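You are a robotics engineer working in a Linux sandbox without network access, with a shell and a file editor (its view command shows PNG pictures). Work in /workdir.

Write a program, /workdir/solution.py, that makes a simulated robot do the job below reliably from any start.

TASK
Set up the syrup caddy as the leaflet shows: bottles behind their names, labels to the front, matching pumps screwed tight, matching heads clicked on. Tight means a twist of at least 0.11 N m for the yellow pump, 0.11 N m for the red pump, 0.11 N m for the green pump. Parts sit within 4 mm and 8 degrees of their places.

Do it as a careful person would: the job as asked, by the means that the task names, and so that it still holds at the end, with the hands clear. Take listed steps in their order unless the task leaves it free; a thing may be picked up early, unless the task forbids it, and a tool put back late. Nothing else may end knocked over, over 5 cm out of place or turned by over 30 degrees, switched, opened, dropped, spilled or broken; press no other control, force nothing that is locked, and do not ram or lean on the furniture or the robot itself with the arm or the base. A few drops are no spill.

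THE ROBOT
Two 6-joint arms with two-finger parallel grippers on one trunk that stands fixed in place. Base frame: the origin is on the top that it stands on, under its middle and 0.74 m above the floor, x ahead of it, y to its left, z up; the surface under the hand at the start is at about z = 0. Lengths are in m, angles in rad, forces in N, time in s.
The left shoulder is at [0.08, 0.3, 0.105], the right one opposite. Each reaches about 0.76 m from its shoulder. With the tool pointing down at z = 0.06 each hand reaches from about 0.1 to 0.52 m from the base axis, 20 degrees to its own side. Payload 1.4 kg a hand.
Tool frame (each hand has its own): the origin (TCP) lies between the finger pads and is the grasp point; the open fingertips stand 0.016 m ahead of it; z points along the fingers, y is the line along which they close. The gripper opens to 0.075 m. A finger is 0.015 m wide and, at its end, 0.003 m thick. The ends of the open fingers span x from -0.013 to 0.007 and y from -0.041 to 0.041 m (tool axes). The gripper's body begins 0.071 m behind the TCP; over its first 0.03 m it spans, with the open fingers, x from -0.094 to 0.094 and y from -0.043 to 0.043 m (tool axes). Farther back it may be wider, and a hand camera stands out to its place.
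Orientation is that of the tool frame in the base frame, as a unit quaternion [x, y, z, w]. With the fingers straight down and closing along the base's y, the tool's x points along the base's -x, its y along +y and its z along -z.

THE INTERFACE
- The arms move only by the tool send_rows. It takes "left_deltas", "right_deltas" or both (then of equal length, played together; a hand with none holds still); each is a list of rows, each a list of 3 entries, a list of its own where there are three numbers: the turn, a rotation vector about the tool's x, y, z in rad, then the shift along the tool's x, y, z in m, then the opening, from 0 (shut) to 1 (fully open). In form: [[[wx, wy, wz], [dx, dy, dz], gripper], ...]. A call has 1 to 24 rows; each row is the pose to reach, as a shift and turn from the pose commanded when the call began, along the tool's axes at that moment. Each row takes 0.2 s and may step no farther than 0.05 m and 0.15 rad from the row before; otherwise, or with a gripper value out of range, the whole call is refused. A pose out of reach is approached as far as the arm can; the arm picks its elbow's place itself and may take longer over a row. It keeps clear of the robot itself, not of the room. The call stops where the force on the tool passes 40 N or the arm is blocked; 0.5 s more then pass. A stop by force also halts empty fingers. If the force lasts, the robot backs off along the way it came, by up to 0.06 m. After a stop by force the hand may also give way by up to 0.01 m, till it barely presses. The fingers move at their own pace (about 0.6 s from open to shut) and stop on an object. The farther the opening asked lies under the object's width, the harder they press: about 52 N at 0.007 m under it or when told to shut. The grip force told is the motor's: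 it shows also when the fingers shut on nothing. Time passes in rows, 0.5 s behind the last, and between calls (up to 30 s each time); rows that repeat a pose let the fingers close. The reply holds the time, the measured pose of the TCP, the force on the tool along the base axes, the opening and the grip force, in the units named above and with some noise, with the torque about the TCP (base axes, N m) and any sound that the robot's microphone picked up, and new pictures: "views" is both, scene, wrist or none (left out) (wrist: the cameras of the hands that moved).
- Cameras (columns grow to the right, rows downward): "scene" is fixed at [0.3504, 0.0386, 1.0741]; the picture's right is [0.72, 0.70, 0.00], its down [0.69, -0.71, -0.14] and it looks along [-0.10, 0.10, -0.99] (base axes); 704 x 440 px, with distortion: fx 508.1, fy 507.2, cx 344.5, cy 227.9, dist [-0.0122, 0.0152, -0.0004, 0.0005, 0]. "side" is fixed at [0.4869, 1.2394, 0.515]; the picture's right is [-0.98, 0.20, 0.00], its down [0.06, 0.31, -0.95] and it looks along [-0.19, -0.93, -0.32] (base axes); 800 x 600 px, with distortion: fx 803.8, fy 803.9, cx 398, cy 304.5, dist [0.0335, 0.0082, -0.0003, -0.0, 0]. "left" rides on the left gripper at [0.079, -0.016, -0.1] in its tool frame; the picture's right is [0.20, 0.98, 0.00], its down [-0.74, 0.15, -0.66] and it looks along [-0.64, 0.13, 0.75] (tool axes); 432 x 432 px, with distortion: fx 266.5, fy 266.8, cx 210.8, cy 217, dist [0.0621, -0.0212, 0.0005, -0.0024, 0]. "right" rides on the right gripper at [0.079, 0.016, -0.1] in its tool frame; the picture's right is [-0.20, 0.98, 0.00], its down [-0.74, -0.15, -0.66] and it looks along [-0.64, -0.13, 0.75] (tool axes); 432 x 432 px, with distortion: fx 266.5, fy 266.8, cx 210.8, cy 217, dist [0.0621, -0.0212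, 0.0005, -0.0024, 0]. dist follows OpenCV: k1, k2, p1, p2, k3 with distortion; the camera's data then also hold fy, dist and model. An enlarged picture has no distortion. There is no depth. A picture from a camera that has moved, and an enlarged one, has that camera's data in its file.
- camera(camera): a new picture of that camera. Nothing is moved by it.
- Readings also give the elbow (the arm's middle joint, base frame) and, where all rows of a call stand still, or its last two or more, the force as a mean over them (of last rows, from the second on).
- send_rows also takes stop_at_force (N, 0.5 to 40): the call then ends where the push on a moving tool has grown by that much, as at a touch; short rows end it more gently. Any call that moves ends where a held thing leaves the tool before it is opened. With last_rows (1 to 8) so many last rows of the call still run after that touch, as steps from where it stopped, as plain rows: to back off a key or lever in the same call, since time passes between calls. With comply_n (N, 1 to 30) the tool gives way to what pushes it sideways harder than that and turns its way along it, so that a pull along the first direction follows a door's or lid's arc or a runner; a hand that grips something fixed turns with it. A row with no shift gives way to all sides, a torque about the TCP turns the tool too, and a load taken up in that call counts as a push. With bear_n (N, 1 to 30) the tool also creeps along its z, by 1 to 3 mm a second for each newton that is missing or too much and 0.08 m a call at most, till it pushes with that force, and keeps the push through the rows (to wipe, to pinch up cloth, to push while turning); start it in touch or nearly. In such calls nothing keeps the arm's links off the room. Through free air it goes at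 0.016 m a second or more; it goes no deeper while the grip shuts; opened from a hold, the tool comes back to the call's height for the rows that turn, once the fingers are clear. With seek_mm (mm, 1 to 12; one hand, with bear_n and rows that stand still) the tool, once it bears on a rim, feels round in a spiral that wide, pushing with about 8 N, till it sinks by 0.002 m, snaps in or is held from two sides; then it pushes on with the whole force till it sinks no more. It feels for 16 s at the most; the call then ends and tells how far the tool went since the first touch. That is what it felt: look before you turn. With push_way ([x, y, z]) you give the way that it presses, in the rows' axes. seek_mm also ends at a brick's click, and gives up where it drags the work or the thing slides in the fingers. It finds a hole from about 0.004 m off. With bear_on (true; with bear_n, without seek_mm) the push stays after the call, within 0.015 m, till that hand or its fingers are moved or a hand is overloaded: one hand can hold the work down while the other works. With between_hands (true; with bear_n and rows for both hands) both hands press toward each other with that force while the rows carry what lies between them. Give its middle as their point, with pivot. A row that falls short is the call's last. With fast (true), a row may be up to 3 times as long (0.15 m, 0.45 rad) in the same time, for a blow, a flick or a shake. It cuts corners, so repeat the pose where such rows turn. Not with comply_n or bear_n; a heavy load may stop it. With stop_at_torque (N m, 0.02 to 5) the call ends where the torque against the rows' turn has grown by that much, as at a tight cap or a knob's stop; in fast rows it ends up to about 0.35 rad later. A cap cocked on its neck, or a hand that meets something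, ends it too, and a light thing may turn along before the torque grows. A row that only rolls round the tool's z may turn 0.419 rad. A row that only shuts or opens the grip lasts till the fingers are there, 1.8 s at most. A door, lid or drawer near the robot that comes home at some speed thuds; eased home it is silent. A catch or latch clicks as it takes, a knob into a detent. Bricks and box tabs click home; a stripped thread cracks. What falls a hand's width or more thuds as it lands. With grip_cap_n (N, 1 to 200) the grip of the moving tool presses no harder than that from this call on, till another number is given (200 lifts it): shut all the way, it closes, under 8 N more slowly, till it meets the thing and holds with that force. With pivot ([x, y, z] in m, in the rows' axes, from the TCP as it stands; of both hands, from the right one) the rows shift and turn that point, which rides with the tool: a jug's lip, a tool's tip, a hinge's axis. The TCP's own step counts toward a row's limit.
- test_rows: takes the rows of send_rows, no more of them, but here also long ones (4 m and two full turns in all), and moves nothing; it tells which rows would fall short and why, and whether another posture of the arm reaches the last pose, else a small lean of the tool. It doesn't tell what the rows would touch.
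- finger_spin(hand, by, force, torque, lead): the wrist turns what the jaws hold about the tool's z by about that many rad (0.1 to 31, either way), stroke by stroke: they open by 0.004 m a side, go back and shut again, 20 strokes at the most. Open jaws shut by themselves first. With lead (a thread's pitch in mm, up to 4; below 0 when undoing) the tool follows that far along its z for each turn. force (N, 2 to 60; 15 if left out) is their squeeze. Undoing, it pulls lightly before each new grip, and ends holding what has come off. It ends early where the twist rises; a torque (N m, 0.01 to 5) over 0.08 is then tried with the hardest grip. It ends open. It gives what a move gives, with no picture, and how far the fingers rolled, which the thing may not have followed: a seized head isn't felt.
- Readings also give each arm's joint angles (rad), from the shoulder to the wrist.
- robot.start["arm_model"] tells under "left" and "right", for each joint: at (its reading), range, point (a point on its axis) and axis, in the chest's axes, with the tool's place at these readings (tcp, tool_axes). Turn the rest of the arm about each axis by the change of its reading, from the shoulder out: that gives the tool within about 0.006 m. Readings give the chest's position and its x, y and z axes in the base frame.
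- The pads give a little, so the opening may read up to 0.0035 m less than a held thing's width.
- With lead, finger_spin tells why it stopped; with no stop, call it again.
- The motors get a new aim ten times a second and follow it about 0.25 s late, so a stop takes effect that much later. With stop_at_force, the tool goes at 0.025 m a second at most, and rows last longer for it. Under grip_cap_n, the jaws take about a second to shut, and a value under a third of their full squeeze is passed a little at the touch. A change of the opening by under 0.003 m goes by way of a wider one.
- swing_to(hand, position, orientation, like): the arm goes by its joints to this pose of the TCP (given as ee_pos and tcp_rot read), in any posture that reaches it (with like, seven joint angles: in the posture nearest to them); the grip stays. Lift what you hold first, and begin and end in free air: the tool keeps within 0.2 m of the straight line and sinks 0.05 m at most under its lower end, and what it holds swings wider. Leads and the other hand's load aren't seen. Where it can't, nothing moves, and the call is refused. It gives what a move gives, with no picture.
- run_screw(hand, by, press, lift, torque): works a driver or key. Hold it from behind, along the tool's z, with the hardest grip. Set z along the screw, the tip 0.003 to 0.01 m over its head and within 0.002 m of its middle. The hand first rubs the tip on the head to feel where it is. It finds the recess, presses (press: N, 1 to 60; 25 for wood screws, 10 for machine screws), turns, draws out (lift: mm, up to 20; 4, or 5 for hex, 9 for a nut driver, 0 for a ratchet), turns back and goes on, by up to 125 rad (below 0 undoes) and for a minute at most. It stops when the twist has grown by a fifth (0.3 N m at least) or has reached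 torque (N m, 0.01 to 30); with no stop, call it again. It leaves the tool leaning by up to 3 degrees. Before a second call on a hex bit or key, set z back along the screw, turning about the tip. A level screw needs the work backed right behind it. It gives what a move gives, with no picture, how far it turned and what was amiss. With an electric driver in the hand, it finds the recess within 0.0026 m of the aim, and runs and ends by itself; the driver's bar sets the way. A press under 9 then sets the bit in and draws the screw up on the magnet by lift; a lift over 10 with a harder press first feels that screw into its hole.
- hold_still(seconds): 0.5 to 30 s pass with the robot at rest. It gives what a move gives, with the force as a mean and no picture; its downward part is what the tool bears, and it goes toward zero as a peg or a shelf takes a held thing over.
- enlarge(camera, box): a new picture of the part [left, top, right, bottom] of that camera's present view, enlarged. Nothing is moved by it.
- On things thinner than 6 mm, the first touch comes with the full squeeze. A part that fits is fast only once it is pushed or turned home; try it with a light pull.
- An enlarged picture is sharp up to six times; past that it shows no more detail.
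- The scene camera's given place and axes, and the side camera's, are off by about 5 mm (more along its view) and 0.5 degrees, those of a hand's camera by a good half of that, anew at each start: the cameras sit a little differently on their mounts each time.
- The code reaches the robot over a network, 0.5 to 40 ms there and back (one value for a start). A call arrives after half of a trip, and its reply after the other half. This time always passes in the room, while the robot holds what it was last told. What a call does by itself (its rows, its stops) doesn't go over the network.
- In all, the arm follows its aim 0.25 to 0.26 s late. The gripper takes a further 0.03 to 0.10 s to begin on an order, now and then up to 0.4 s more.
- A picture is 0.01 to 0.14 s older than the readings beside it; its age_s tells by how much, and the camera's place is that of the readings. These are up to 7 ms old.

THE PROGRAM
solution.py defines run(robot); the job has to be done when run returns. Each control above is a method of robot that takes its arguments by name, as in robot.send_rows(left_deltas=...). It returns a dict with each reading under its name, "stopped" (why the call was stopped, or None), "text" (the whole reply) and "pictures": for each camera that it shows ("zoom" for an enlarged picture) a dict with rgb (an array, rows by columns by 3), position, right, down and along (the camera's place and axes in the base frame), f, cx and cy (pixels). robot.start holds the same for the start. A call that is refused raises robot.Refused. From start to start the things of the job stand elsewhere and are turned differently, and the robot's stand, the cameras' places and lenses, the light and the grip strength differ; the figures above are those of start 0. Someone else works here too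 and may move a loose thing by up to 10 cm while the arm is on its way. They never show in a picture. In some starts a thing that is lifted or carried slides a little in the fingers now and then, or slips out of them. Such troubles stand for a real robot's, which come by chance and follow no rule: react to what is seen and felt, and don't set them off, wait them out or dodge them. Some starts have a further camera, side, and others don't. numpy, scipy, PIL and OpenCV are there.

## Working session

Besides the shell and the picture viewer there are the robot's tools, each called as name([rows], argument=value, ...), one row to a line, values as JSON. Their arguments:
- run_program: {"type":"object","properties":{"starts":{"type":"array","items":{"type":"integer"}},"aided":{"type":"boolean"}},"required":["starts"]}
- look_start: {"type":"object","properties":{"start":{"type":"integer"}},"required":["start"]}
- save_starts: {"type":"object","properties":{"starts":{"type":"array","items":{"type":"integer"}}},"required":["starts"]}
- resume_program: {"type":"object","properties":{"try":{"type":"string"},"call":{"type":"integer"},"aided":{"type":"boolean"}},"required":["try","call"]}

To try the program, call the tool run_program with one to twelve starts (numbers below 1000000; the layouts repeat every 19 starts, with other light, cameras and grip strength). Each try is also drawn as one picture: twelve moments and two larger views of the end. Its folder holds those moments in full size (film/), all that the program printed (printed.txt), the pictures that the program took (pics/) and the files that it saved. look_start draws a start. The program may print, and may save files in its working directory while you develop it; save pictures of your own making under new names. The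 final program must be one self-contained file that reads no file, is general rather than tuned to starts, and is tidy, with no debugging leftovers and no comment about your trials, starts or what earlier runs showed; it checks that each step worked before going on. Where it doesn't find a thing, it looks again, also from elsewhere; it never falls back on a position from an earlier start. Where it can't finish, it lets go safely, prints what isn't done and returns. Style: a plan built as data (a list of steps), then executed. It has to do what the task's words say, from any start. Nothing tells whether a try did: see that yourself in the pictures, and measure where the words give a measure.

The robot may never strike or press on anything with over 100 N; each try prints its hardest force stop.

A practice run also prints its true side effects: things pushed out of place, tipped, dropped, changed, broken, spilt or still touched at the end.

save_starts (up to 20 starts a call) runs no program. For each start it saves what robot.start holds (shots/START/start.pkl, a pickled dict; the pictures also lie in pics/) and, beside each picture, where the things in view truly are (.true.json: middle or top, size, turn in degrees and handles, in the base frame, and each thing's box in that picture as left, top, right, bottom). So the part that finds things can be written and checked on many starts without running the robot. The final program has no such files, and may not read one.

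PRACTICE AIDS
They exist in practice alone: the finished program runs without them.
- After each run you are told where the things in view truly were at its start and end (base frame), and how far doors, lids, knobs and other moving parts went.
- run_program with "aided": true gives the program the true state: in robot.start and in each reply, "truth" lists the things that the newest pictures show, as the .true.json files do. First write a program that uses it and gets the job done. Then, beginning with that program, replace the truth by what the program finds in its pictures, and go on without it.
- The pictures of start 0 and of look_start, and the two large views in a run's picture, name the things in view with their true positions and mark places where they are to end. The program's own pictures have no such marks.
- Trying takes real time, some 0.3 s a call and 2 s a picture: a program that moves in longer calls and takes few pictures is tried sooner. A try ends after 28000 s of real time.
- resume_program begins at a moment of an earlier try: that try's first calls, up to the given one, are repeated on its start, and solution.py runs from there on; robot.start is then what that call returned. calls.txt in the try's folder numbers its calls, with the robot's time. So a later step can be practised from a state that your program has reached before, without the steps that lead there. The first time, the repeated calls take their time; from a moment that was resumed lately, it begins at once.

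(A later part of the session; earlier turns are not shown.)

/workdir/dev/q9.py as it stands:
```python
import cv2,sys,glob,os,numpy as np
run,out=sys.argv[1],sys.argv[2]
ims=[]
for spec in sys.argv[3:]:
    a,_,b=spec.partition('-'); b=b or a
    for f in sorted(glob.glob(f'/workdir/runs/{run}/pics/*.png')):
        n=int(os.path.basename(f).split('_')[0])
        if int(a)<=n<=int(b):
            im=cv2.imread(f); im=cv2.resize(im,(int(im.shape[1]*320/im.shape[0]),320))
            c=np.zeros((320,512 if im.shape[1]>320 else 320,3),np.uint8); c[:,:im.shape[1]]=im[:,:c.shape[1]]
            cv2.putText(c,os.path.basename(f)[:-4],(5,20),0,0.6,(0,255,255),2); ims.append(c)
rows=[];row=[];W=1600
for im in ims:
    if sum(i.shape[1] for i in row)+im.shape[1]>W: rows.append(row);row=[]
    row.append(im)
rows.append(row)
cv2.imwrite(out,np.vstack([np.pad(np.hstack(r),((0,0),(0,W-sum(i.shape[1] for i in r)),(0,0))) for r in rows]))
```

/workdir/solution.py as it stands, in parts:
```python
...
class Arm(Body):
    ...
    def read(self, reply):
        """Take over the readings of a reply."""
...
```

View /workdir/dev/m.png

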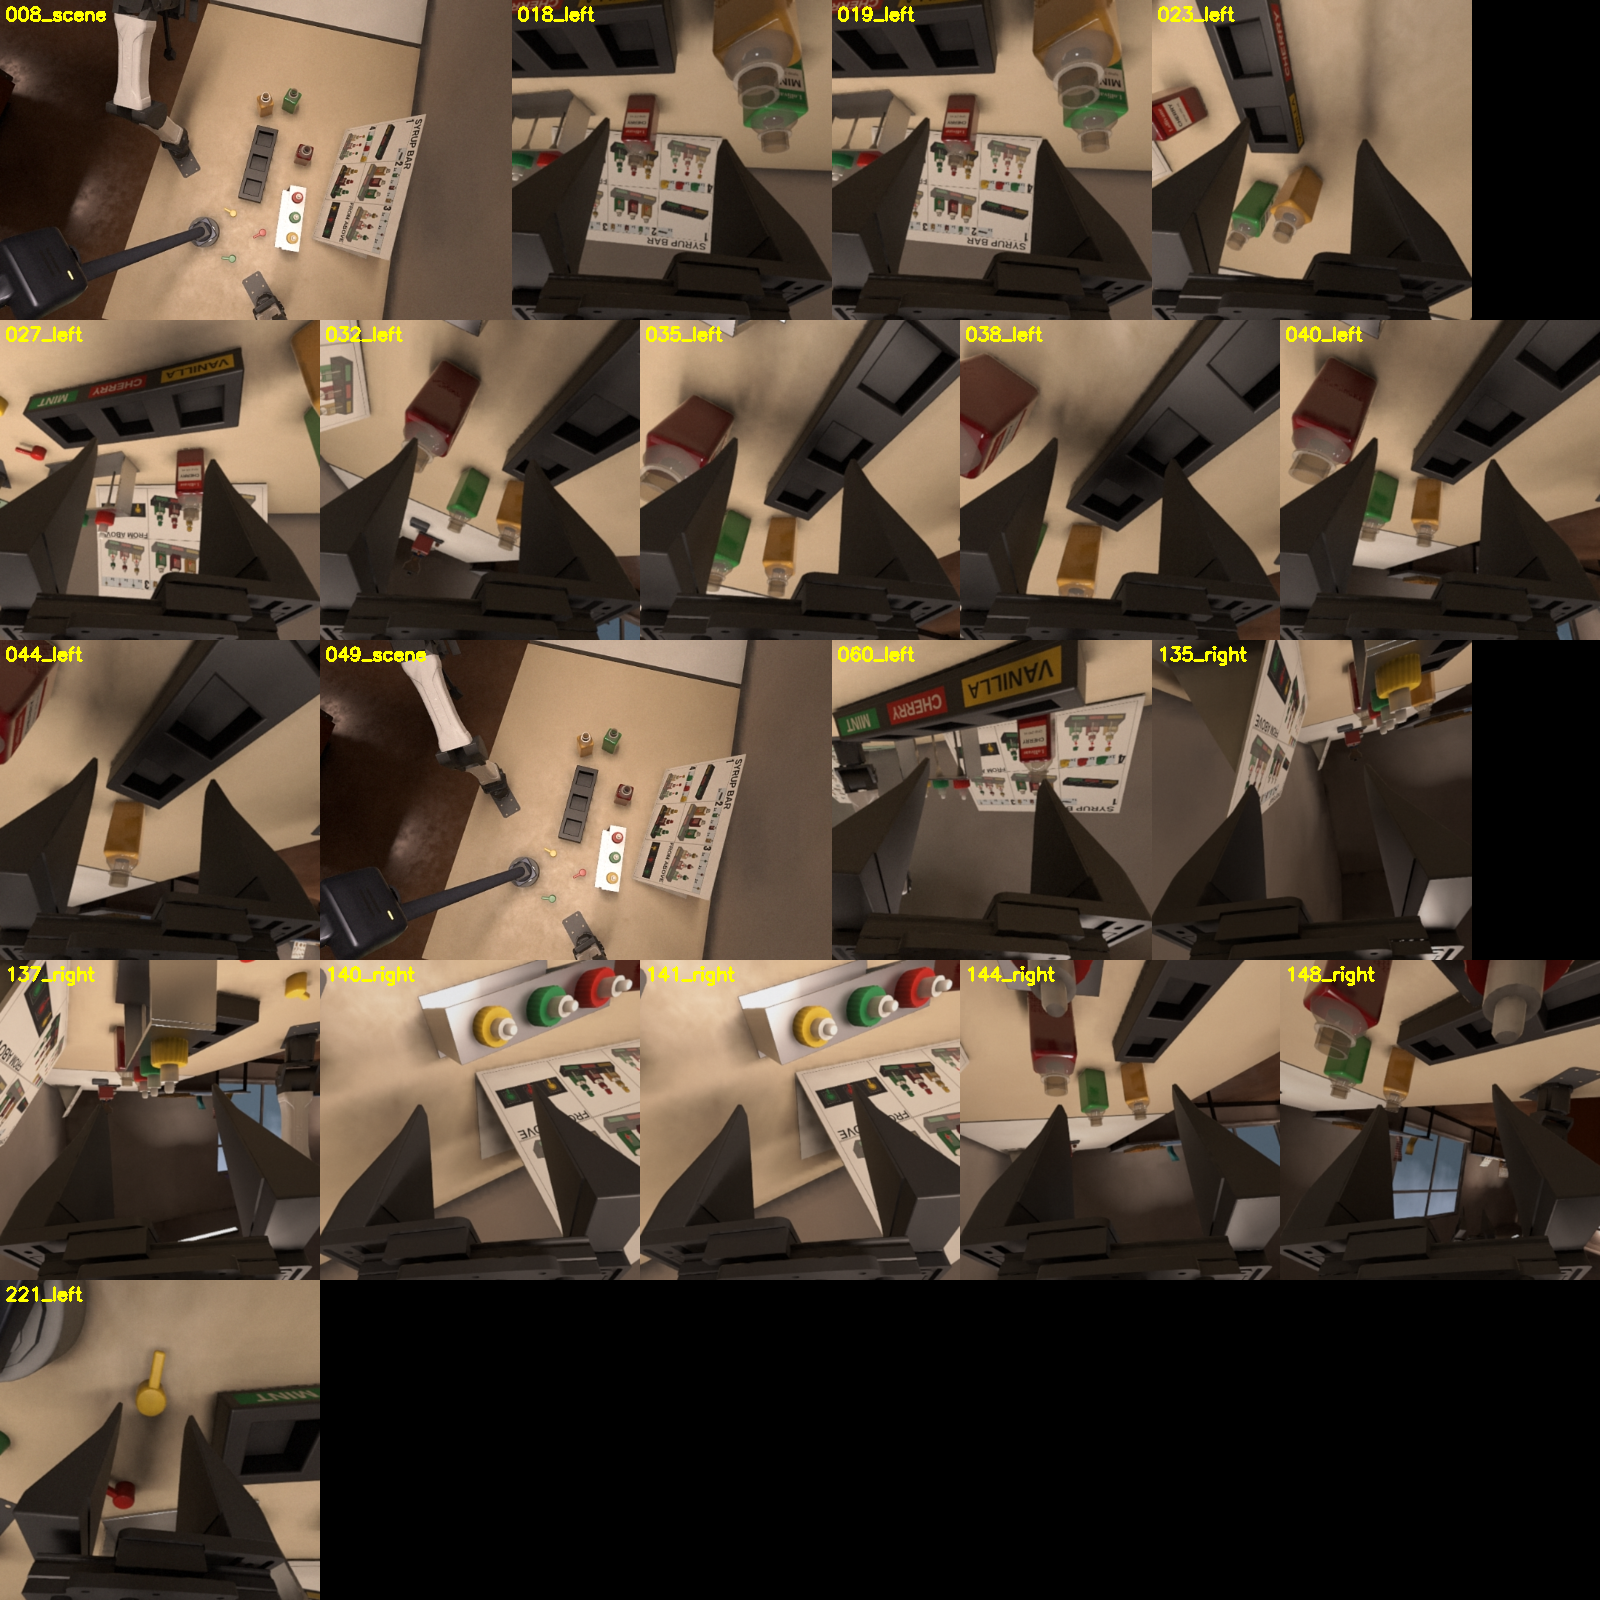

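run_program(starts=[557,558,559,560,561,562,563,757,860,961,664,369])

```text
start 557: the program ran to its end; ended at 855 s after 583 calls; force stops 0; side effects: none; picture: runs/050_start557/film.png
truly, at the start (base frame, m): small vanilla bottle middle [0.378, 0.469, 0.062], turned 34.0 degrees; small cherry bottle middle [0.445, 0.194, 0.062], turned -154.0 degrees; small mint bottle middle [0.473, 0.304, 0.062], turned 44.0 degrees; yellow pump middle [0.278, 0.043, 0.089], turned -153.0 degrees; yellow pump head middle [0.132, 0.237, 0.011], turned -172.0 degrees; red pump middle [0.388, 0.099, 0.089], turned -153.0 degrees; red pump head middle [0.117, 0.089, 0.011], turned -122.0 degrees; green pump middle [0.333, 0.071, 0.089], turned -153.0 degrees; green pump head middle [0.189, -0.04, 0.011], turned -147.0 degrees; syrup caddy middle [0.279, 0.251, 0.018], turned -135.0 degrees; pump stand middle [0.333, 0.071, 0.056], turned -153.0 degrees; syrup leaflet middle [0.495, -0.065, 0.133], turned -139.0 degrees
truly, at the end (base frame, m): small vanilla bottle middle [0.343, 0.314, 0.071], turned -136.0 degrees; small cherry bottle middle [0.279, 0.251, 0.071], turned -137.0 degrees; small mint bottle middle [0.216, 0.188, 0.071], turned -137.0 degrees; yellow pump middle [0.343, 0.314, 0.096], turned -108.0 degrees; yellow pump head middle [0.335, 0.323, 0.165], turned -135.0 degrees; red pump middle [0.279, 0.251, 0.096], turned -139.0 degrees; red pump head middle [0.271, 0.259, 0.165], turned -135.0 degrees; green pump middle [0.216, 0.188, 0.096], turned -152.0 degrees; green pump head middle [0.207, 0.196, 0.165], turned -135.0 degrees; syrup leaflet middle [0.495, -0.065, 0.133], turned -139.0 degrees; syrup caddy middle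 [0.279, 0.251, 0.018], turned -135.0 degrees
The caddy is set up.

start 558: the program ran to its end; ended at 1150 s after 731 calls; force stops 0; side effects: none; picture: runs/050_start558/film.png
truly, at the start (base frame, m): small vanilla bottle middle [0.467, 0.38, 0.062], turned 96.0 degrees; small cherry bottle middle [0.4, 0.028, 0.062], turned -152.0 degrees; small mint bottle middle [0.487, 0.075, 0.062], turned -134.0 degrees; yellow pump middle [0.22, -0.125, 0.089], turned -128.0 degrees; yellow pump head middle [0.201, -0.001, 0.011], turned -49.0 degrees; red pump middle [0.296, -0.027, 0.089], turned -128.0 degrees; red pump head middle [0.146, 0.082, 0.011], turned -140.0 degrees; green pump middle [0.258, -0.076, 0.089], turned -128.0 degrees; green pump head middle [0.092, -0.1, 0.011], turned -159.0 degrees; syrup caddy middle [0.315, 0.145, 0.018], turned -135.0 degrees; pump stand middle [0.258, -0.076, 0.056], turned -128.0 degrees; syrup leaflet middle [0.534, -0.106, 0.133], turned -138.0 degrees
truly, at the end (base frame, m): small vanilla bottle middle [0.378, 0.209, 0.071], turned -137.0 degrees; small cherry bottle middle [0.314, 0.146, 0.071], turned -135.0 degrees; small mint bottle middle [0.251, 0.081, 0.071], turned -138.0 degrees; yellow pump middle [0.378, 0.209, 0.096], turned -80.0 degrees; yellow pump head middle [0.37, 0.217, 0.165], turned -135.0 degrees; red pump middle [0.314, 0.146, 0.096], turned -108.0 degrees; red pump head middle [0.306, 0.154, 0.165], turned -135.0 degrees; green pump middle [0.251, 0.081, 0.096], turned -108.0 degrees; green pump head middle [0.242, 0.09, 0.165], turned -135.0 degrees; syrup leaflet middle [0.534, -0.106, 0.133], turned -138.0 degrees; pump stand middle [0.258, -0.076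, 0.056], turned -128.0 degrees
Could not stand the red bottle behind its name: the red bottle is not where it was thought to be.
Could not put the yellow pump into its bottle: there is no clear way for the yellow pump.
The caddy is set up.

start 559: the program ran to its end; ended at 947 s after 718 calls; force stops 0; side effects: none; picture: runs/050_start559/film.png
truly, at the start (base frame, m): small vanilla bottle middle [0.392, 0.26, 0.062], turned -153.0 degrees; small cherry bottle middle [0.353, 0.099, 0.062], turned -7.0 degrees; small mint bottle middle [0.503, 0.131, 0.062], turned -98.0 degrees; yellow pump middle [0.218, -0.133, 0.089], turned -120.0 degrees; yellow pump head middle [0.108, 0.026, 0.011], turned -150.0 degrees; red pump middle [0.279, -0.026, 0.089], turned -120.0 degrees; red pump head middle [0.087, -0.052, 0.011], turned -123.0 degrees; green pump middle [0.249, -0.08, 0.089], turned -120.0 degrees; green pump head middle [0.049, 0.103, 0.011], turned -144.0 degrees; syrup caddy middle [0.244, 0.145, 0.018], turned -135.0 degrees; pump stand middle [0.249, -0.08, 0.056], turned -120.0 degrees; syrup leaflet middle [0.572, -0.053, 0.133], turned -131.0 degrees
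truly, at the end (base frame, m): small vanilla bottle middle [0.308, 0.208, 0.071], turned -137.0 degrees; small cherry bottle middle [0.244, 0.144, 0.071], turned -136.0 degrees; small mint bottle middle [0.18, 0.081, 0.071], turned -138.0 degrees; yellow pump middle [0.308, 0.208, 0.096], turned -58.0 degrees; yellow pump head middle [0.299, 0.217, 0.165], turned -135.0 degrees; red pump middle [0.244, 0.144, 0.096], turned -105.0 degrees; red pump head middle [0.235, 0.153, 0.165], turned -135.0 degrees; green pump middle [0.18, 0.081, 0.096], turned -122.0 degrees; green pump head middle [0.172, 0.09, 0.165], turned -135.0 degrees; pump stand middle [0.249, -0.08, 0.056], turned -120.0 degrees; syrup leaflet middle [0.572, -0.053, 0.133], turned -131.0 degrees
Could not click the green head on: the green head does not sit right.
The caddy is set up.

start 560: the program ran to its end; ended at 896 s after 583 calls; force stops 0; side effects: none; picture: runs/050_start560/film.png
truly, at the start (base frame, m): small vanilla bottle middle [0.436, 0.372, 0.062], turned 59.0 degrees; small cherry bottle middle [0.478, 0.184, 0.062], turned 156.0 degrees; small mint bottle middle [0.524, 0.338, 0.062], turned -87.0 degrees; yellow pump middle [0.312, -0.056, 0.089], turned -112.0 degrees; yellow pump head middle [0.211, 0.05, 0.011], turned -156.0 degrees; red pump middle [0.359, 0.059, 0.089], turned -112.0 degrees; red pump head middle [0.133, 0.038, 0.011], turned -142.0 degrees; green pump middle [0.336, 0.001, 0.089], turned -112.0 degrees; green pump head middle [0.078, 0.092, 0.011], turned -147.0 degrees; syrup caddy middle [0.315, 0.216, 0.018], turned -135.0 degrees; pump stand middle [0.336, 0.001, 0.056], turned -112.0 degrees; syrup leaflet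 middle [0.554, -0.063, 0.133], turned -132.0 degrees
truly, at the end (base frame, m): small vanilla bottle middle [0.379, 0.279, 0.071], turned -137.0 degrees; small cherry bottle middle [0.315, 0.215, 0.071], turned -137.0 degrees; small mint bottle middle [0.251, 0.152, 0.071], turned -137.0 degrees; yellow pump middle [0.379, 0.279, 0.096], turned -62.0 degrees; yellow pump head middle [0.37, 0.288, 0.165], turned -135.0 degrees; red pump middle [0.315, 0.215, 0.096], turned -92.0 degrees; red pump head middle [0.306, 0.224, 0.165], turned -135.0 degrees; green pump middle [0.251, 0.152, 0.096], turned -94.0 degrees; green pump head middle [0.243, 0.161, 0.165], turned -136.0 degrees; syrup caddy middle [0.315, 0.216, 0.018], turned -135.0 degrees; syrup leaflet middle [0.554, -0.063, 0.133], turned -132.0 degrees; pump stand middle [0.336, 0.001, 0.056], turned -112.0 degrees
The caddy is set up.

start 561: the program ran to its end; ended at 926 s after 656 calls; force stops 0; side effects: none; picture: runs/050_start561/film.png
truly, at the start (base frame, m): small vanilla bottle middle [0.454, 0.32, 0.062], turned -128.0 degrees; small cherry bottle middle [0.452, 0.089, 0.062], turned -18.0 degrees; small mint bottle middle [0.541, 0.256, 0.062], turned -138.0 degrees; yellow pump middle [0.258, -0.069, 0.089], turned -166.0 degrees; yellow pump head middle [0.094, 0.058, 0.011], turned -147.0 degrees; red pump middle [0.378, -0.04, 0.089], turned -166.0 degrees; red pump head middle [0.13, 0.109, 0.011], turned -141.0 degrees; green pump middle [0.318, -0.054, 0.089], turned -166.0 degrees; green pump head middle [0.172, -0.133, 0.011], turned -118.0 degrees; syrup caddy middle [0.315, 0.145, 0.018], turned -135.0 degrees; pump stand middle [0.318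, -0.054, 0.056], turned -166.0 degrees; syrup leaflet middle [0.538, -0.144, 0.133], turned -139.0 degrees
truly, at the end (base frame, m): small vanilla bottle middle [0.379, 0.209, 0.071], turned -136.0 degrees; small cherry bottle middle [0.315, 0.145, 0.071], turned -137.0 degrees; small mint bottle middle [0.251, 0.081, 0.071], turned -137.0 degrees; yellow pump middle [0.379, 0.209, 0.096], turned -118.0 degrees; yellow pump head middle [0.371, 0.217, 0.165], turned -135.0 degrees; red pump middle [0.315, 0.145, 0.096], turned -151.0 degrees; red pump head middle [0.306, 0.154, 0.165], turned -136.0 degrees; green pump middle [0.251, 0.081, 0.096], turned -167.0 degrees; green pump head middle [0.242, 0.09, 0.165], turned -136.0 degrees; syrup leaflet middle [0.538, -0.144, 0.133], turned -139.0 degrees; pump stand middle [0.318, -0.054, 0.056], turned -166.0 degrees
The caddy is set up.

start 562: the program ran to its end; ended at 954 s after 596 calls; force stops 0; side effects: none; picture: runs/050_start562/film.png
truly, at the start (base frame, m): small vanilla bottle middle [0.435, 0.341, 0.062], turned 114.0 degrees; small cherry bottle middle [0.46, 0.127, 0.062], turned 12.0 degrees; small mint bottle middle [0.558, 0.165, 0.062], turned -98.0 degrees; yellow pump middle [0.306, -0.13, 0.089], turned -115.0 degrees; yellow pump head middle [0.126, 0.092, 0.011], turned -142.0 degrees; red pump middle [0.358, -0.018, 0.089], turned -115.0 degrees; red pump head middle [0.159, -0.04, 0.011], turned -143.0 degrees; green pump middle [0.332, -0.074, 0.089], turned -115.0 degrees; green pump head middle [0.156, -0.114, 0.011], turned -146.0 degrees; syrup caddy middle [0.315, 0.145, 0.018], turned -135.0 degrees; pump stand middle [0.332, -0.074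, 0.056], turned -115.0 degrees; syrup leaflet middle [0.578, -0.107, 0.133], turned -131.0 degrees
truly, at the end (base frame, m): small vanilla bottle middle [0.378, 0.209, 0.071], turned -137.0 degrees; small cherry bottle middle [0.315, 0.145, 0.071], turned -137.0 degrees; small mint bottle middle [0.251, 0.081, 0.071], turned -137.0 degrees; yellow pump middle [0.378, 0.209, 0.096], turned -94.0 degrees; yellow pump head middle [0.37, 0.217, 0.165], turned -135.0 degrees; red pump middle [0.315, 0.145, 0.096], turned -108.0 degrees; red pump head middle [0.306, 0.153, 0.165], turned -135.0 degrees; green pump middle [0.251, 0.081, 0.096], turned -109.0 degrees; green pump head middle [0.243, 0.09, 0.165], turned -135.0 degrees
Could not stand the red bottle behind its name: the red bottle is not where it was thought to be.
The caddy is set up.

start 563: the program ran to its end; ended at 1204 s after 883 calls; force stops 0; side effects: none; picture: runs/050_start563/film.png
truly, at the start (base frame, m): small vanilla bottle middle [0.48, 0.287, 0.062], turned -92.0 degrees; small cherry bottle middle [0.441, 0.043, 0.062], turned -128.0 degrees; small mint bottle middle [0.559, 0.165, 0.062], turned -134.0 degrees; yellow pump middle [0.242, -0.122, 0.089], turned -139.0 degrees; yellow pump head middle [0.151, 0.059, 0.011], turned -178.0 degrees; red pump middle [0.335, -0.04, 0.089], turned -139.0 degrees; red pump head middle [0.113, -0.002, 0.011], turned -133.0 degrees; green pump middle [0.289, -0.081, 0.089], turned -139.0 degrees; green pump head middle [0.137, -0.097, 0.011], turned -142.0 degrees; pump stand middle [0.289, -0.081, 0.056], turned -139.0 degrees; syrup caddy middle [0.315, 0.145, 0.018], turned -135.0 degrees; syrup leaflet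 middle [0.501, -0.192, 0.133], turned -132.0 degrees
truly, at the end (base frame, m): small vanilla bottle middle [0.379, 0.208, 0.071], turned -136.0 degrees; small cherry bottle middle [0.315, 0.145, 0.071], turned -137.0 degrees; small mint bottle middle [0.251, 0.081, 0.071], turned -136.0 degrees; yellow pump middle [0.379, 0.208, 0.096], turned -91.0 degrees; yellow pump head middle [0.371, 0.217, 0.165], turned -135.0 degrees; red pump middle [0.315, 0.145, 0.096], turned -122.0 degrees; red pump head middle [0.306, 0.153, 0.165], turned -134.0 degrees; green pump middle [0.251, 0.081, 0.096], turned -121.0 degrees; green pump head middle [0.243, 0.089, 0.165], turned -135.0 degrees; syrup leaflet middle [0.501, -0.192, 0.133], turned -132.0 degrees; pump stand middle [0.289, -0.081, 0.056], turned -139.0 degrees
Could not stand the yellow bottle behind its name: the left arm was stopped: stopped in row 10 (left hand): the held thing left the tool; the commanded pose is now the measured one.
Could not click the green head on: the green head does not click on.
The caddy is set up.

start 757: the program ran to its end; ended at 1072 s after 1028 calls; force stops 0; side effects: none; picture: runs/050_start757/film.png
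truly, at the start (base frame, m): small vanilla bottle middle [0.37, 0.387, 0.062], turned -118.0 degrees; small cherry bottle middle [0.448, 0.099, 0.062], turned -124.0 degrees; small mint bottle middle [0.496, 0.276, 0.062], turned 38.0 degrees; yellow pump middle [0.242, -0.026, 0.089], turned -163.0 degrees; yellow pump head middle [0.093, 0.162, 0.011], turned 26.0 degrees; red pump middle [0.36, 0.01, 0.089], turned -163.0 degrees; red pump head middle [0.072, 0.092, 0.011], turned -154.0 degrees; green pump middle [0.301, -0.008, 0.089], turned -163.0 degrees; green pump head middle [0.144, -0.111, 0.011], turned -129.0 degrees; syrup caddy middle [0.279, 0.18, 0.018], turned -135.0 degrees; pump stand middle [0.301, -0.008, 0.056], turned -163.0 degrees; syrup leaflet middle [0.544, -0.075, 0.133], turned -131.0 degrees
truly, at the end (base frame, m): small vanilla bottle middle [0.343, 0.244, 0.071], turned -137.0 degrees; small cherry bottle middle [0.28, 0.18, 0.071], turned -137.0 degrees; small mint bottle middle [0.216, 0.117, 0.071], turned -137.0 degrees; yellow pump middle [0.343, 0.244, 0.096], turned -121.0 degrees; yellow pump head middle [0.334, 0.252, 0.165], turned -135.0 degrees; red pump middle [0.28, 0.18, 0.096], turned -152.0 degrees; red pump head middle [0.271, 0.189, 0.165], turned -135.0 degrees; green pump middle [0.216, 0.117, 0.096], turned -152.0 degrees; green pump head middle [0.207, 0.125, 0.165], turned -134.0 degrees; syrup leaflet middle [0.544, -0.075, 0.133], turned -131.0 degrees; pump stand middle [0.301, -0.008, 0.056], turned -163.0 degrees
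Could not get the yellow head within reach: the yellow head is not where it was thought to be.
The caddy is set up.

start 860: the program ran to its end; ended at 976 s after 750 calls; force stops 0; side effects: none; picture: runs/050_start860/film.png
truly, at the start (base frame, m): small vanilla bottle middle [0.331, 0.384, 0.062], turned -79.0 degrees; small cherry bottle middle [0.463, 0.158, 0.062], turned -158.0 degrees; small mint bottle middle [0.553, 0.309, 0.062], turned 52.0 degrees; yellow pump middle [0.278, 0.009, 0.089], turned -143.0 degrees; yellow pump head middle [0.136, 0.21, 0.011], turned -179.0 degrees; red pump middle [0.378, 0.083, 0.089], turned -143.0 degrees; red pump head middle [0.158, 0.046, 0.011], turned -152.0 degrees; green pump middle [0.328, 0.046, 0.089], turned -143.0 degrees; green pump head middle [0.13, 0.002, 0.011], turned -125.0 degrees; syrup caddy middle [0.315, 0.216, 0.018], turned -135.0 degrees; pump stand middle [0.328, 0.046, 0.056], turned -143.0 degrees; syrup leaflet middle [0.539, -0.088, 0.133], turned -136.0 degrees
truly, at the end (base frame, m): small vanilla bottle middle [0.378, 0.279, 0.071], turned -138.0 degrees; small cherry bottle middle [0.314, 0.216, 0.071], turned -136.0 degrees; small mint bottle middle [0.251, 0.152, 0.071], turned -136.0 degrees; yellow pump middle [0.378, 0.279, 0.096], turned -91.0 degrees; yellow pump head middle [0.37, 0.288, 0.165], turned -136.0 degrees; red pump middle [0.314, 0.216, 0.096], turned -120.0 degrees; red pump head middle [0.306, 0.225, 0.165], turned -135.0 degrees; green pump middle [0.251, 0.152, 0.096], turned -137.0 degrees; green pump head middle [0.242, 0.16, 0.165], turned -134.0 degrees; syrup leaflet middle [0.539, -0.088, 0.133], turned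 -136.0 degrees
Could not click the red head on: the hand does not get down to the red head.
The caddy is set up.

start 961: the program ran to its end; ended at 823 s after 532 calls; force stops 0; side effects: none; picture: runs/050_start961/film.png
truly, at the start (base frame, m): small vanilla bottle middle [0.435, 0.341, 0.062], turned 114.0 degrees; small cherry bottle middle [0.46, 0.127, 0.062], turned 12.0 degrees; small mint bottle middle [0.558, 0.165, 0.062], turned -98.0 degrees; yellow pump middle [0.306, -0.13, 0.089], turned -115.0 degrees; yellow pump head middle [0.126, 0.092, 0.011], turned -142.0 degrees; red pump middle [0.358, -0.018, 0.089], turned -115.0 degrees; red pump head middle [0.159, -0.04, 0.011], turned -143.0 degrees; green pump middle [0.332, -0.074, 0.089], turned -115.0 degrees; green pump head middle [0.156, -0.114, 0.011], turned -146.0 degrees; syrup caddy middle [0.315, 0.145, 0.018], turned -135.0 degrees; pump stand middle [0.332, -0.074, 0.056], turned -115.0 degrees; syrup leaflet middle [0.578, -0.107, 0.133], turned -131.0 degrees
truly, at the end (base frame, m): small vanilla bottle middle [0.378, 0.209, 0.071], turned -138.0 degrees; small cherry bottle middle [0.315, 0.145, 0.071], turned -138.0 degrees; small mint bottle middle [0.251, 0.081, 0.071], turned -137.0 degrees; yellow pump middle [0.378, 0.209, 0.096], turned -78.0 degrees; yellow pump head middle [0.37, 0.217, 0.165], turned -135.0 degrees; red pump middle [0.315, 0.145, 0.096], turned -108.0 degrees; red pump head middle [0.306, 0.153, 0.165], turned -135.0 degrees; green pump middle [0.251, 0.081, 0.096], turned -108.0 degrees; green pump head middle [0.243, 0.09, 0.165], turned -135.0 degrees
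The caddy is set up.

start 664: the program ran to its end; ended at 853 s after 541 calls; force stops 0; side effects: none; picture: runs/050_start664/film.png
truly, at the start (base frame, m): small vanilla bottle middle [0.48, 0.379, 0.062], turned 86.0 degrees; small cherry bottle middle [0.403, 0.157, 0.062], turned -118.0 degrees; small mint bottle middle [0.569, 0.209, 0.062], turned 179.0 degrees; yellow pump middle [0.259, -0.042, 0.089], turned -142.0 degrees; yellow pump head middle [0.182, 0.1, 0.011], turned -157.0 degrees; red pump middle [0.356, 0.035, 0.089], turned -142.0 degrees; red pump head middle [0.05, 0.106, 0.011], turned -125.0 degrees; green pump middle [0.307, -0.004, 0.089], turned -142.0 degrees; green pump head middle [0.134, -0.047, 0.011], turned -123.0 degrees; syrup caddy middle [0.315, 0.216, 0.018], turned -135.0 degrees; pump stand middle [0.307, -0.004, 0.056], turned -142.0 degrees; syrup leaflet middle [0.535, -0.057, 0.133], turned -133.0 degrees
truly, at the end (base frame, m): small vanilla bottle middle [0.379, 0.279, 0.071], turned -137.0 degrees; small cherry bottle middle [0.315, 0.215, 0.071], turned -137.0 degrees; small mint bottle middle [0.251, 0.152, 0.071], turned -138.0 degrees; yellow pump middle [0.379, 0.279, 0.096], turned -92.0 degrees; yellow pump head middle [0.37, 0.288, 0.165], turned -135.0 degrees; red pump middle [0.315, 0.215, 0.096], turned -121.0 degrees; red pump head middle [0.306, 0.224, 0.165], turned -135.0 degrees; green pump middle [0.251, 0.152, 0.096], turned -137.0 degrees; green pump head middle [0.242, 0.16, 0.165], turned -134.0 degrees
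The caddy is set up.

start 369: the program ran to its end; ended at 897 s after 684 calls; force stops 0; side effects: none; picture: runs/050_start369/film.png
truly, at the start (base frame, m): small vanilla bottle middle [0.392, 0.26, 0.062], turned -153.0 degrees; small cherry bottle middle [0.353, 0.099, 0.062], turned -7.0 degrees; small mint bottle middle [0.503, 0.131, 0.062], turned -98.0 degrees; yellow pump middle [0.218, -0.133, 0.089], turned -120.0 degrees; yellow pump head middle [0.108, 0.026, 0.011], turned -150.0 degrees; red pump middle [0.279, -0.026, 0.089], turned -120.0 degrees; red pump head middle [0.087, -0.052, 0.011], turned -123.0 degrees; green pump middle [0.249, -0.08, 0.089], turned -120.0 degrees; green pump head middle [0.049, 0.103, 0.011], turned -144.0 degrees; syrup caddy middle [0.244, 0.145, 0.018], turned -135.0 degrees; pump stand middle [0.249, -0.08, 0.056], turned -120.0 degrees; syrup leaflet middle [0.572, -0.053, 0.133], turned -131.0 degrees
truly, at the end (base frame, m): small vanilla bottle middle [0.308, 0.208, 0.071], turned -136.0 degrees; small cherry bottle middle [0.244, 0.144, 0.071], turned -136.0 degrees; small mint bottle middle [0.18, 0.081, 0.071], turned -137.0 degrees; yellow pump middle [0.308, 0.208, 0.096], turned -63.0 degrees; yellow pump head middle [0.299, 0.217, 0.165], turned -136.0 degrees; red pump middle [0.244, 0.144, 0.096], turned -106.0 degrees; red pump head middle [0.236, 0.153, 0.165], turned -135.0 degrees; green pump middle [0.18, 0.081, 0.096], turned -122.0 degrees; green pump head middle [0.172, 0.09, 0.165], turned -135.0 degrees; pump stand middle [0.249, -0.08, 0.056], turned -120.0 degrees; syrup leaflet middle [0.572, -0.053, 0.133], turned -131.0 degrees
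The caddy is set up.
```

```bash
cd /workdir; for s in 559 563; do ls runs/050_start$s/pics | grep scene.png | tr '\n' ' '; echo; ls runs/050_start$s/pics | grep left.png | tail -32| tr '\n' ' '; echo; done; python3 - <<'E'
import subprocess,os,cv2,numpy as np
out=[]
for run in ('050_start559','050_start563'):
    fs=[f for f in sorted(os.listdir(f'/workdir/runs/{run}/pics')) if f.endswith('png')]
    sc=[i for i,f in enumerate(fs) if 'scene' in f]
    k=sc[-2]
    before=[f[:3] for f in fs[:k] if 'zoom' in f][-4:]
    after=[fs[i+1][:3] for i in range(k,sc[-1]) if 'left' in fs[i]]
    subprocess.run(['python3','dev/q9.py',run,'dev/m0.png',*before,*after[:2],*after[-4:]]);out.append(cv2.imread('dev/m0.png'))
cv2.imwrite('dev/m.png',np.vstack(out))
E
```

```text
000_scene.png 001_scene.png 008_scene.png 731_scene.png 760_scene.png 
544_left.png 547_left.png 550_left.png 558_left.png 561_left.png 564_left.png 574_left.png 587_left.png 597_left.png 623_left.png 631_left.png 634_left.png 639_left.png 642_left.png 648_left.png 661_left.png 664_left.png 667_left.png 674_left.png 677_left.png 683_left.png 692_left.png 699_left.png 702_left.png 707_left.png 710_left.png 714_left.png 726_left.png 742_left.png 745_left.png 748_left.png 756_left.png 
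000_scene.png 001_scene.png 008_scene.png 079_scene.png 724_scene.png 928_scene.png 
495_left.png 498_left.png 501_left.png 514_left.png 524_left.png 534_left.png 546_left.png 556_left.png 569_left.png 577_left.png 580_left.png 587_left.png 590_left.png 595_left.png 608_left.png 614_left.png 617_left.png 624_left.png 627_left.png 631_left.png 644_left.png 650_left.png 653_left.png 661_left.png 664_left.png 666_left.png 672_left.png 678_left.png 687_left.png 693_left.png 704_left.png 717_left.png 
```

View /workdir/dev/m.png

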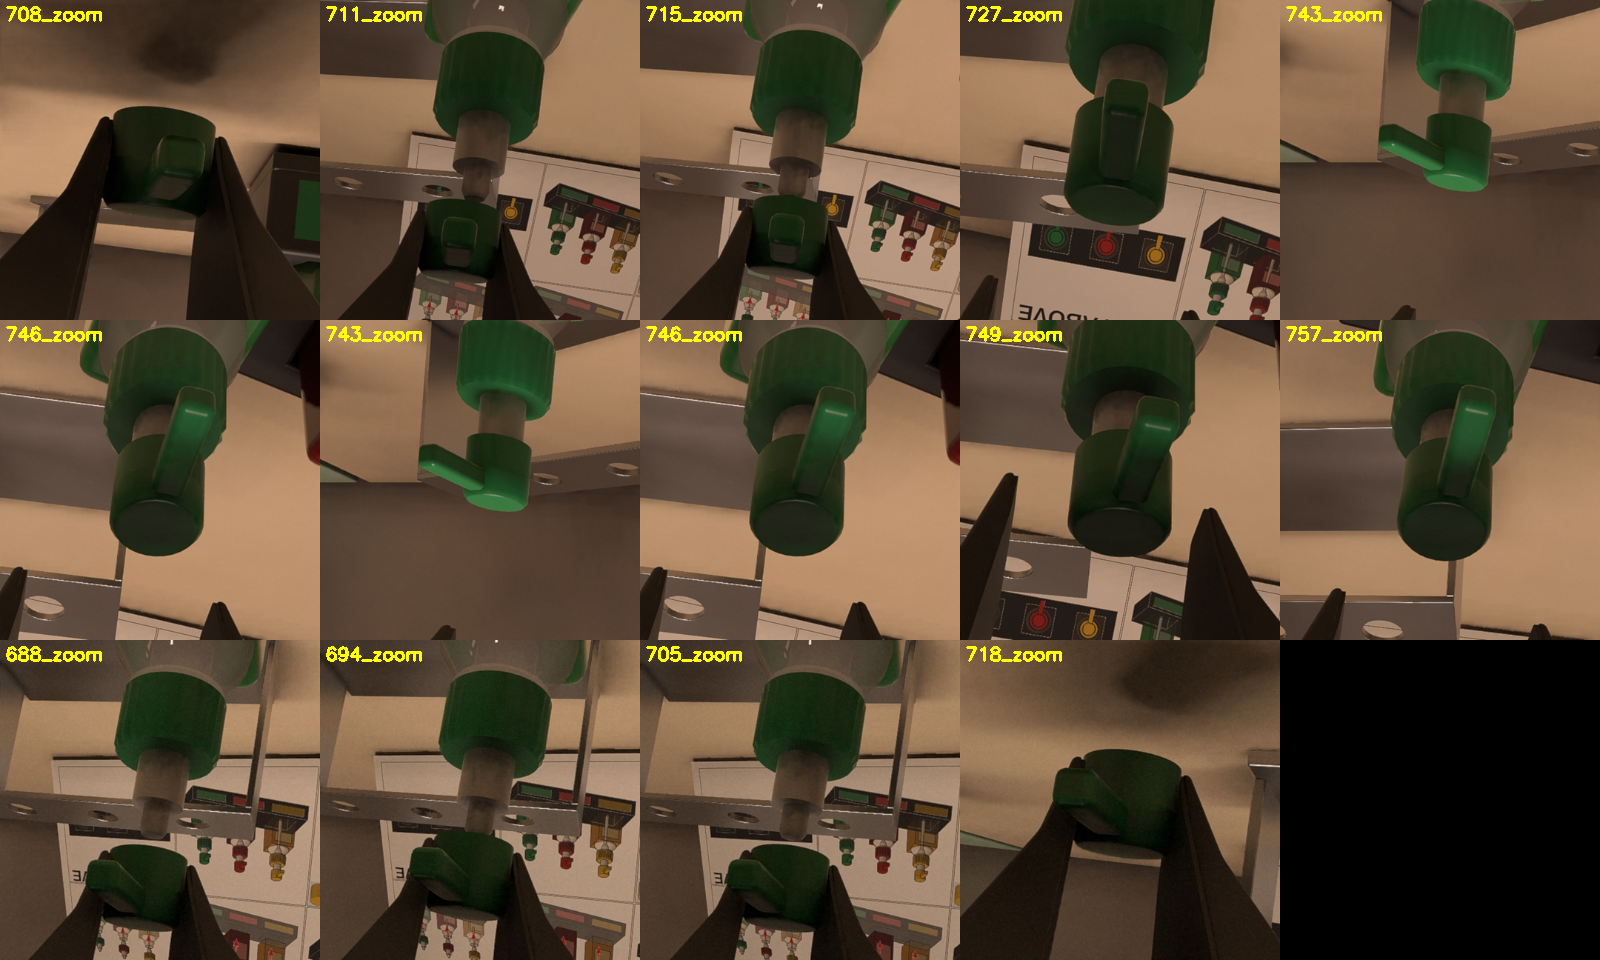

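```bash
cd /workdir && ls -l solution.py && wc -l solution.py && python3 -c "import ast;t=ast.parse(open('solution.py').read());print([n.name for n in t.body if isinstance(n,ast.FunctionDef) and n.name=='run'])" && grep -nE "^(import|from) " solution.py; echo '--- file access / truth / leftovers:'; grep -nE "\bopen\(|imread|imwrite|pickle|truth|np\.(load|save)|DEBUG|TODO" solution.py; echo '--- prints:'; grep -n "print(" solution.py
```

```text
-rw-r--r-- 1 agent agent 127083 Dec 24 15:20 solution.py
2518 solution.py
['run']
7:import copy
8:from collections import Counter, namedtuple
9:from contextlib import suppress
10:from itertools import islice, permutations, product
12:import cv2
13:import numpy as np
14:from numpy.linalg import inv, norm
15:from scipy.linalg import block_diag
16:from scipy.spatial import ConvexHull
17:from scipy.spatial.transform import Rotation
--- file access / truth / leftovers:
--- prints:
698:def sweep_print(view, camera, thing, spots, stances, step, mask, keep):
2485:        print(f'Could not {words}: {trouble}.')
2518:    print('Not done: ' + '; '.join(left) + '.' if left else 'The caddy is set up.')
```

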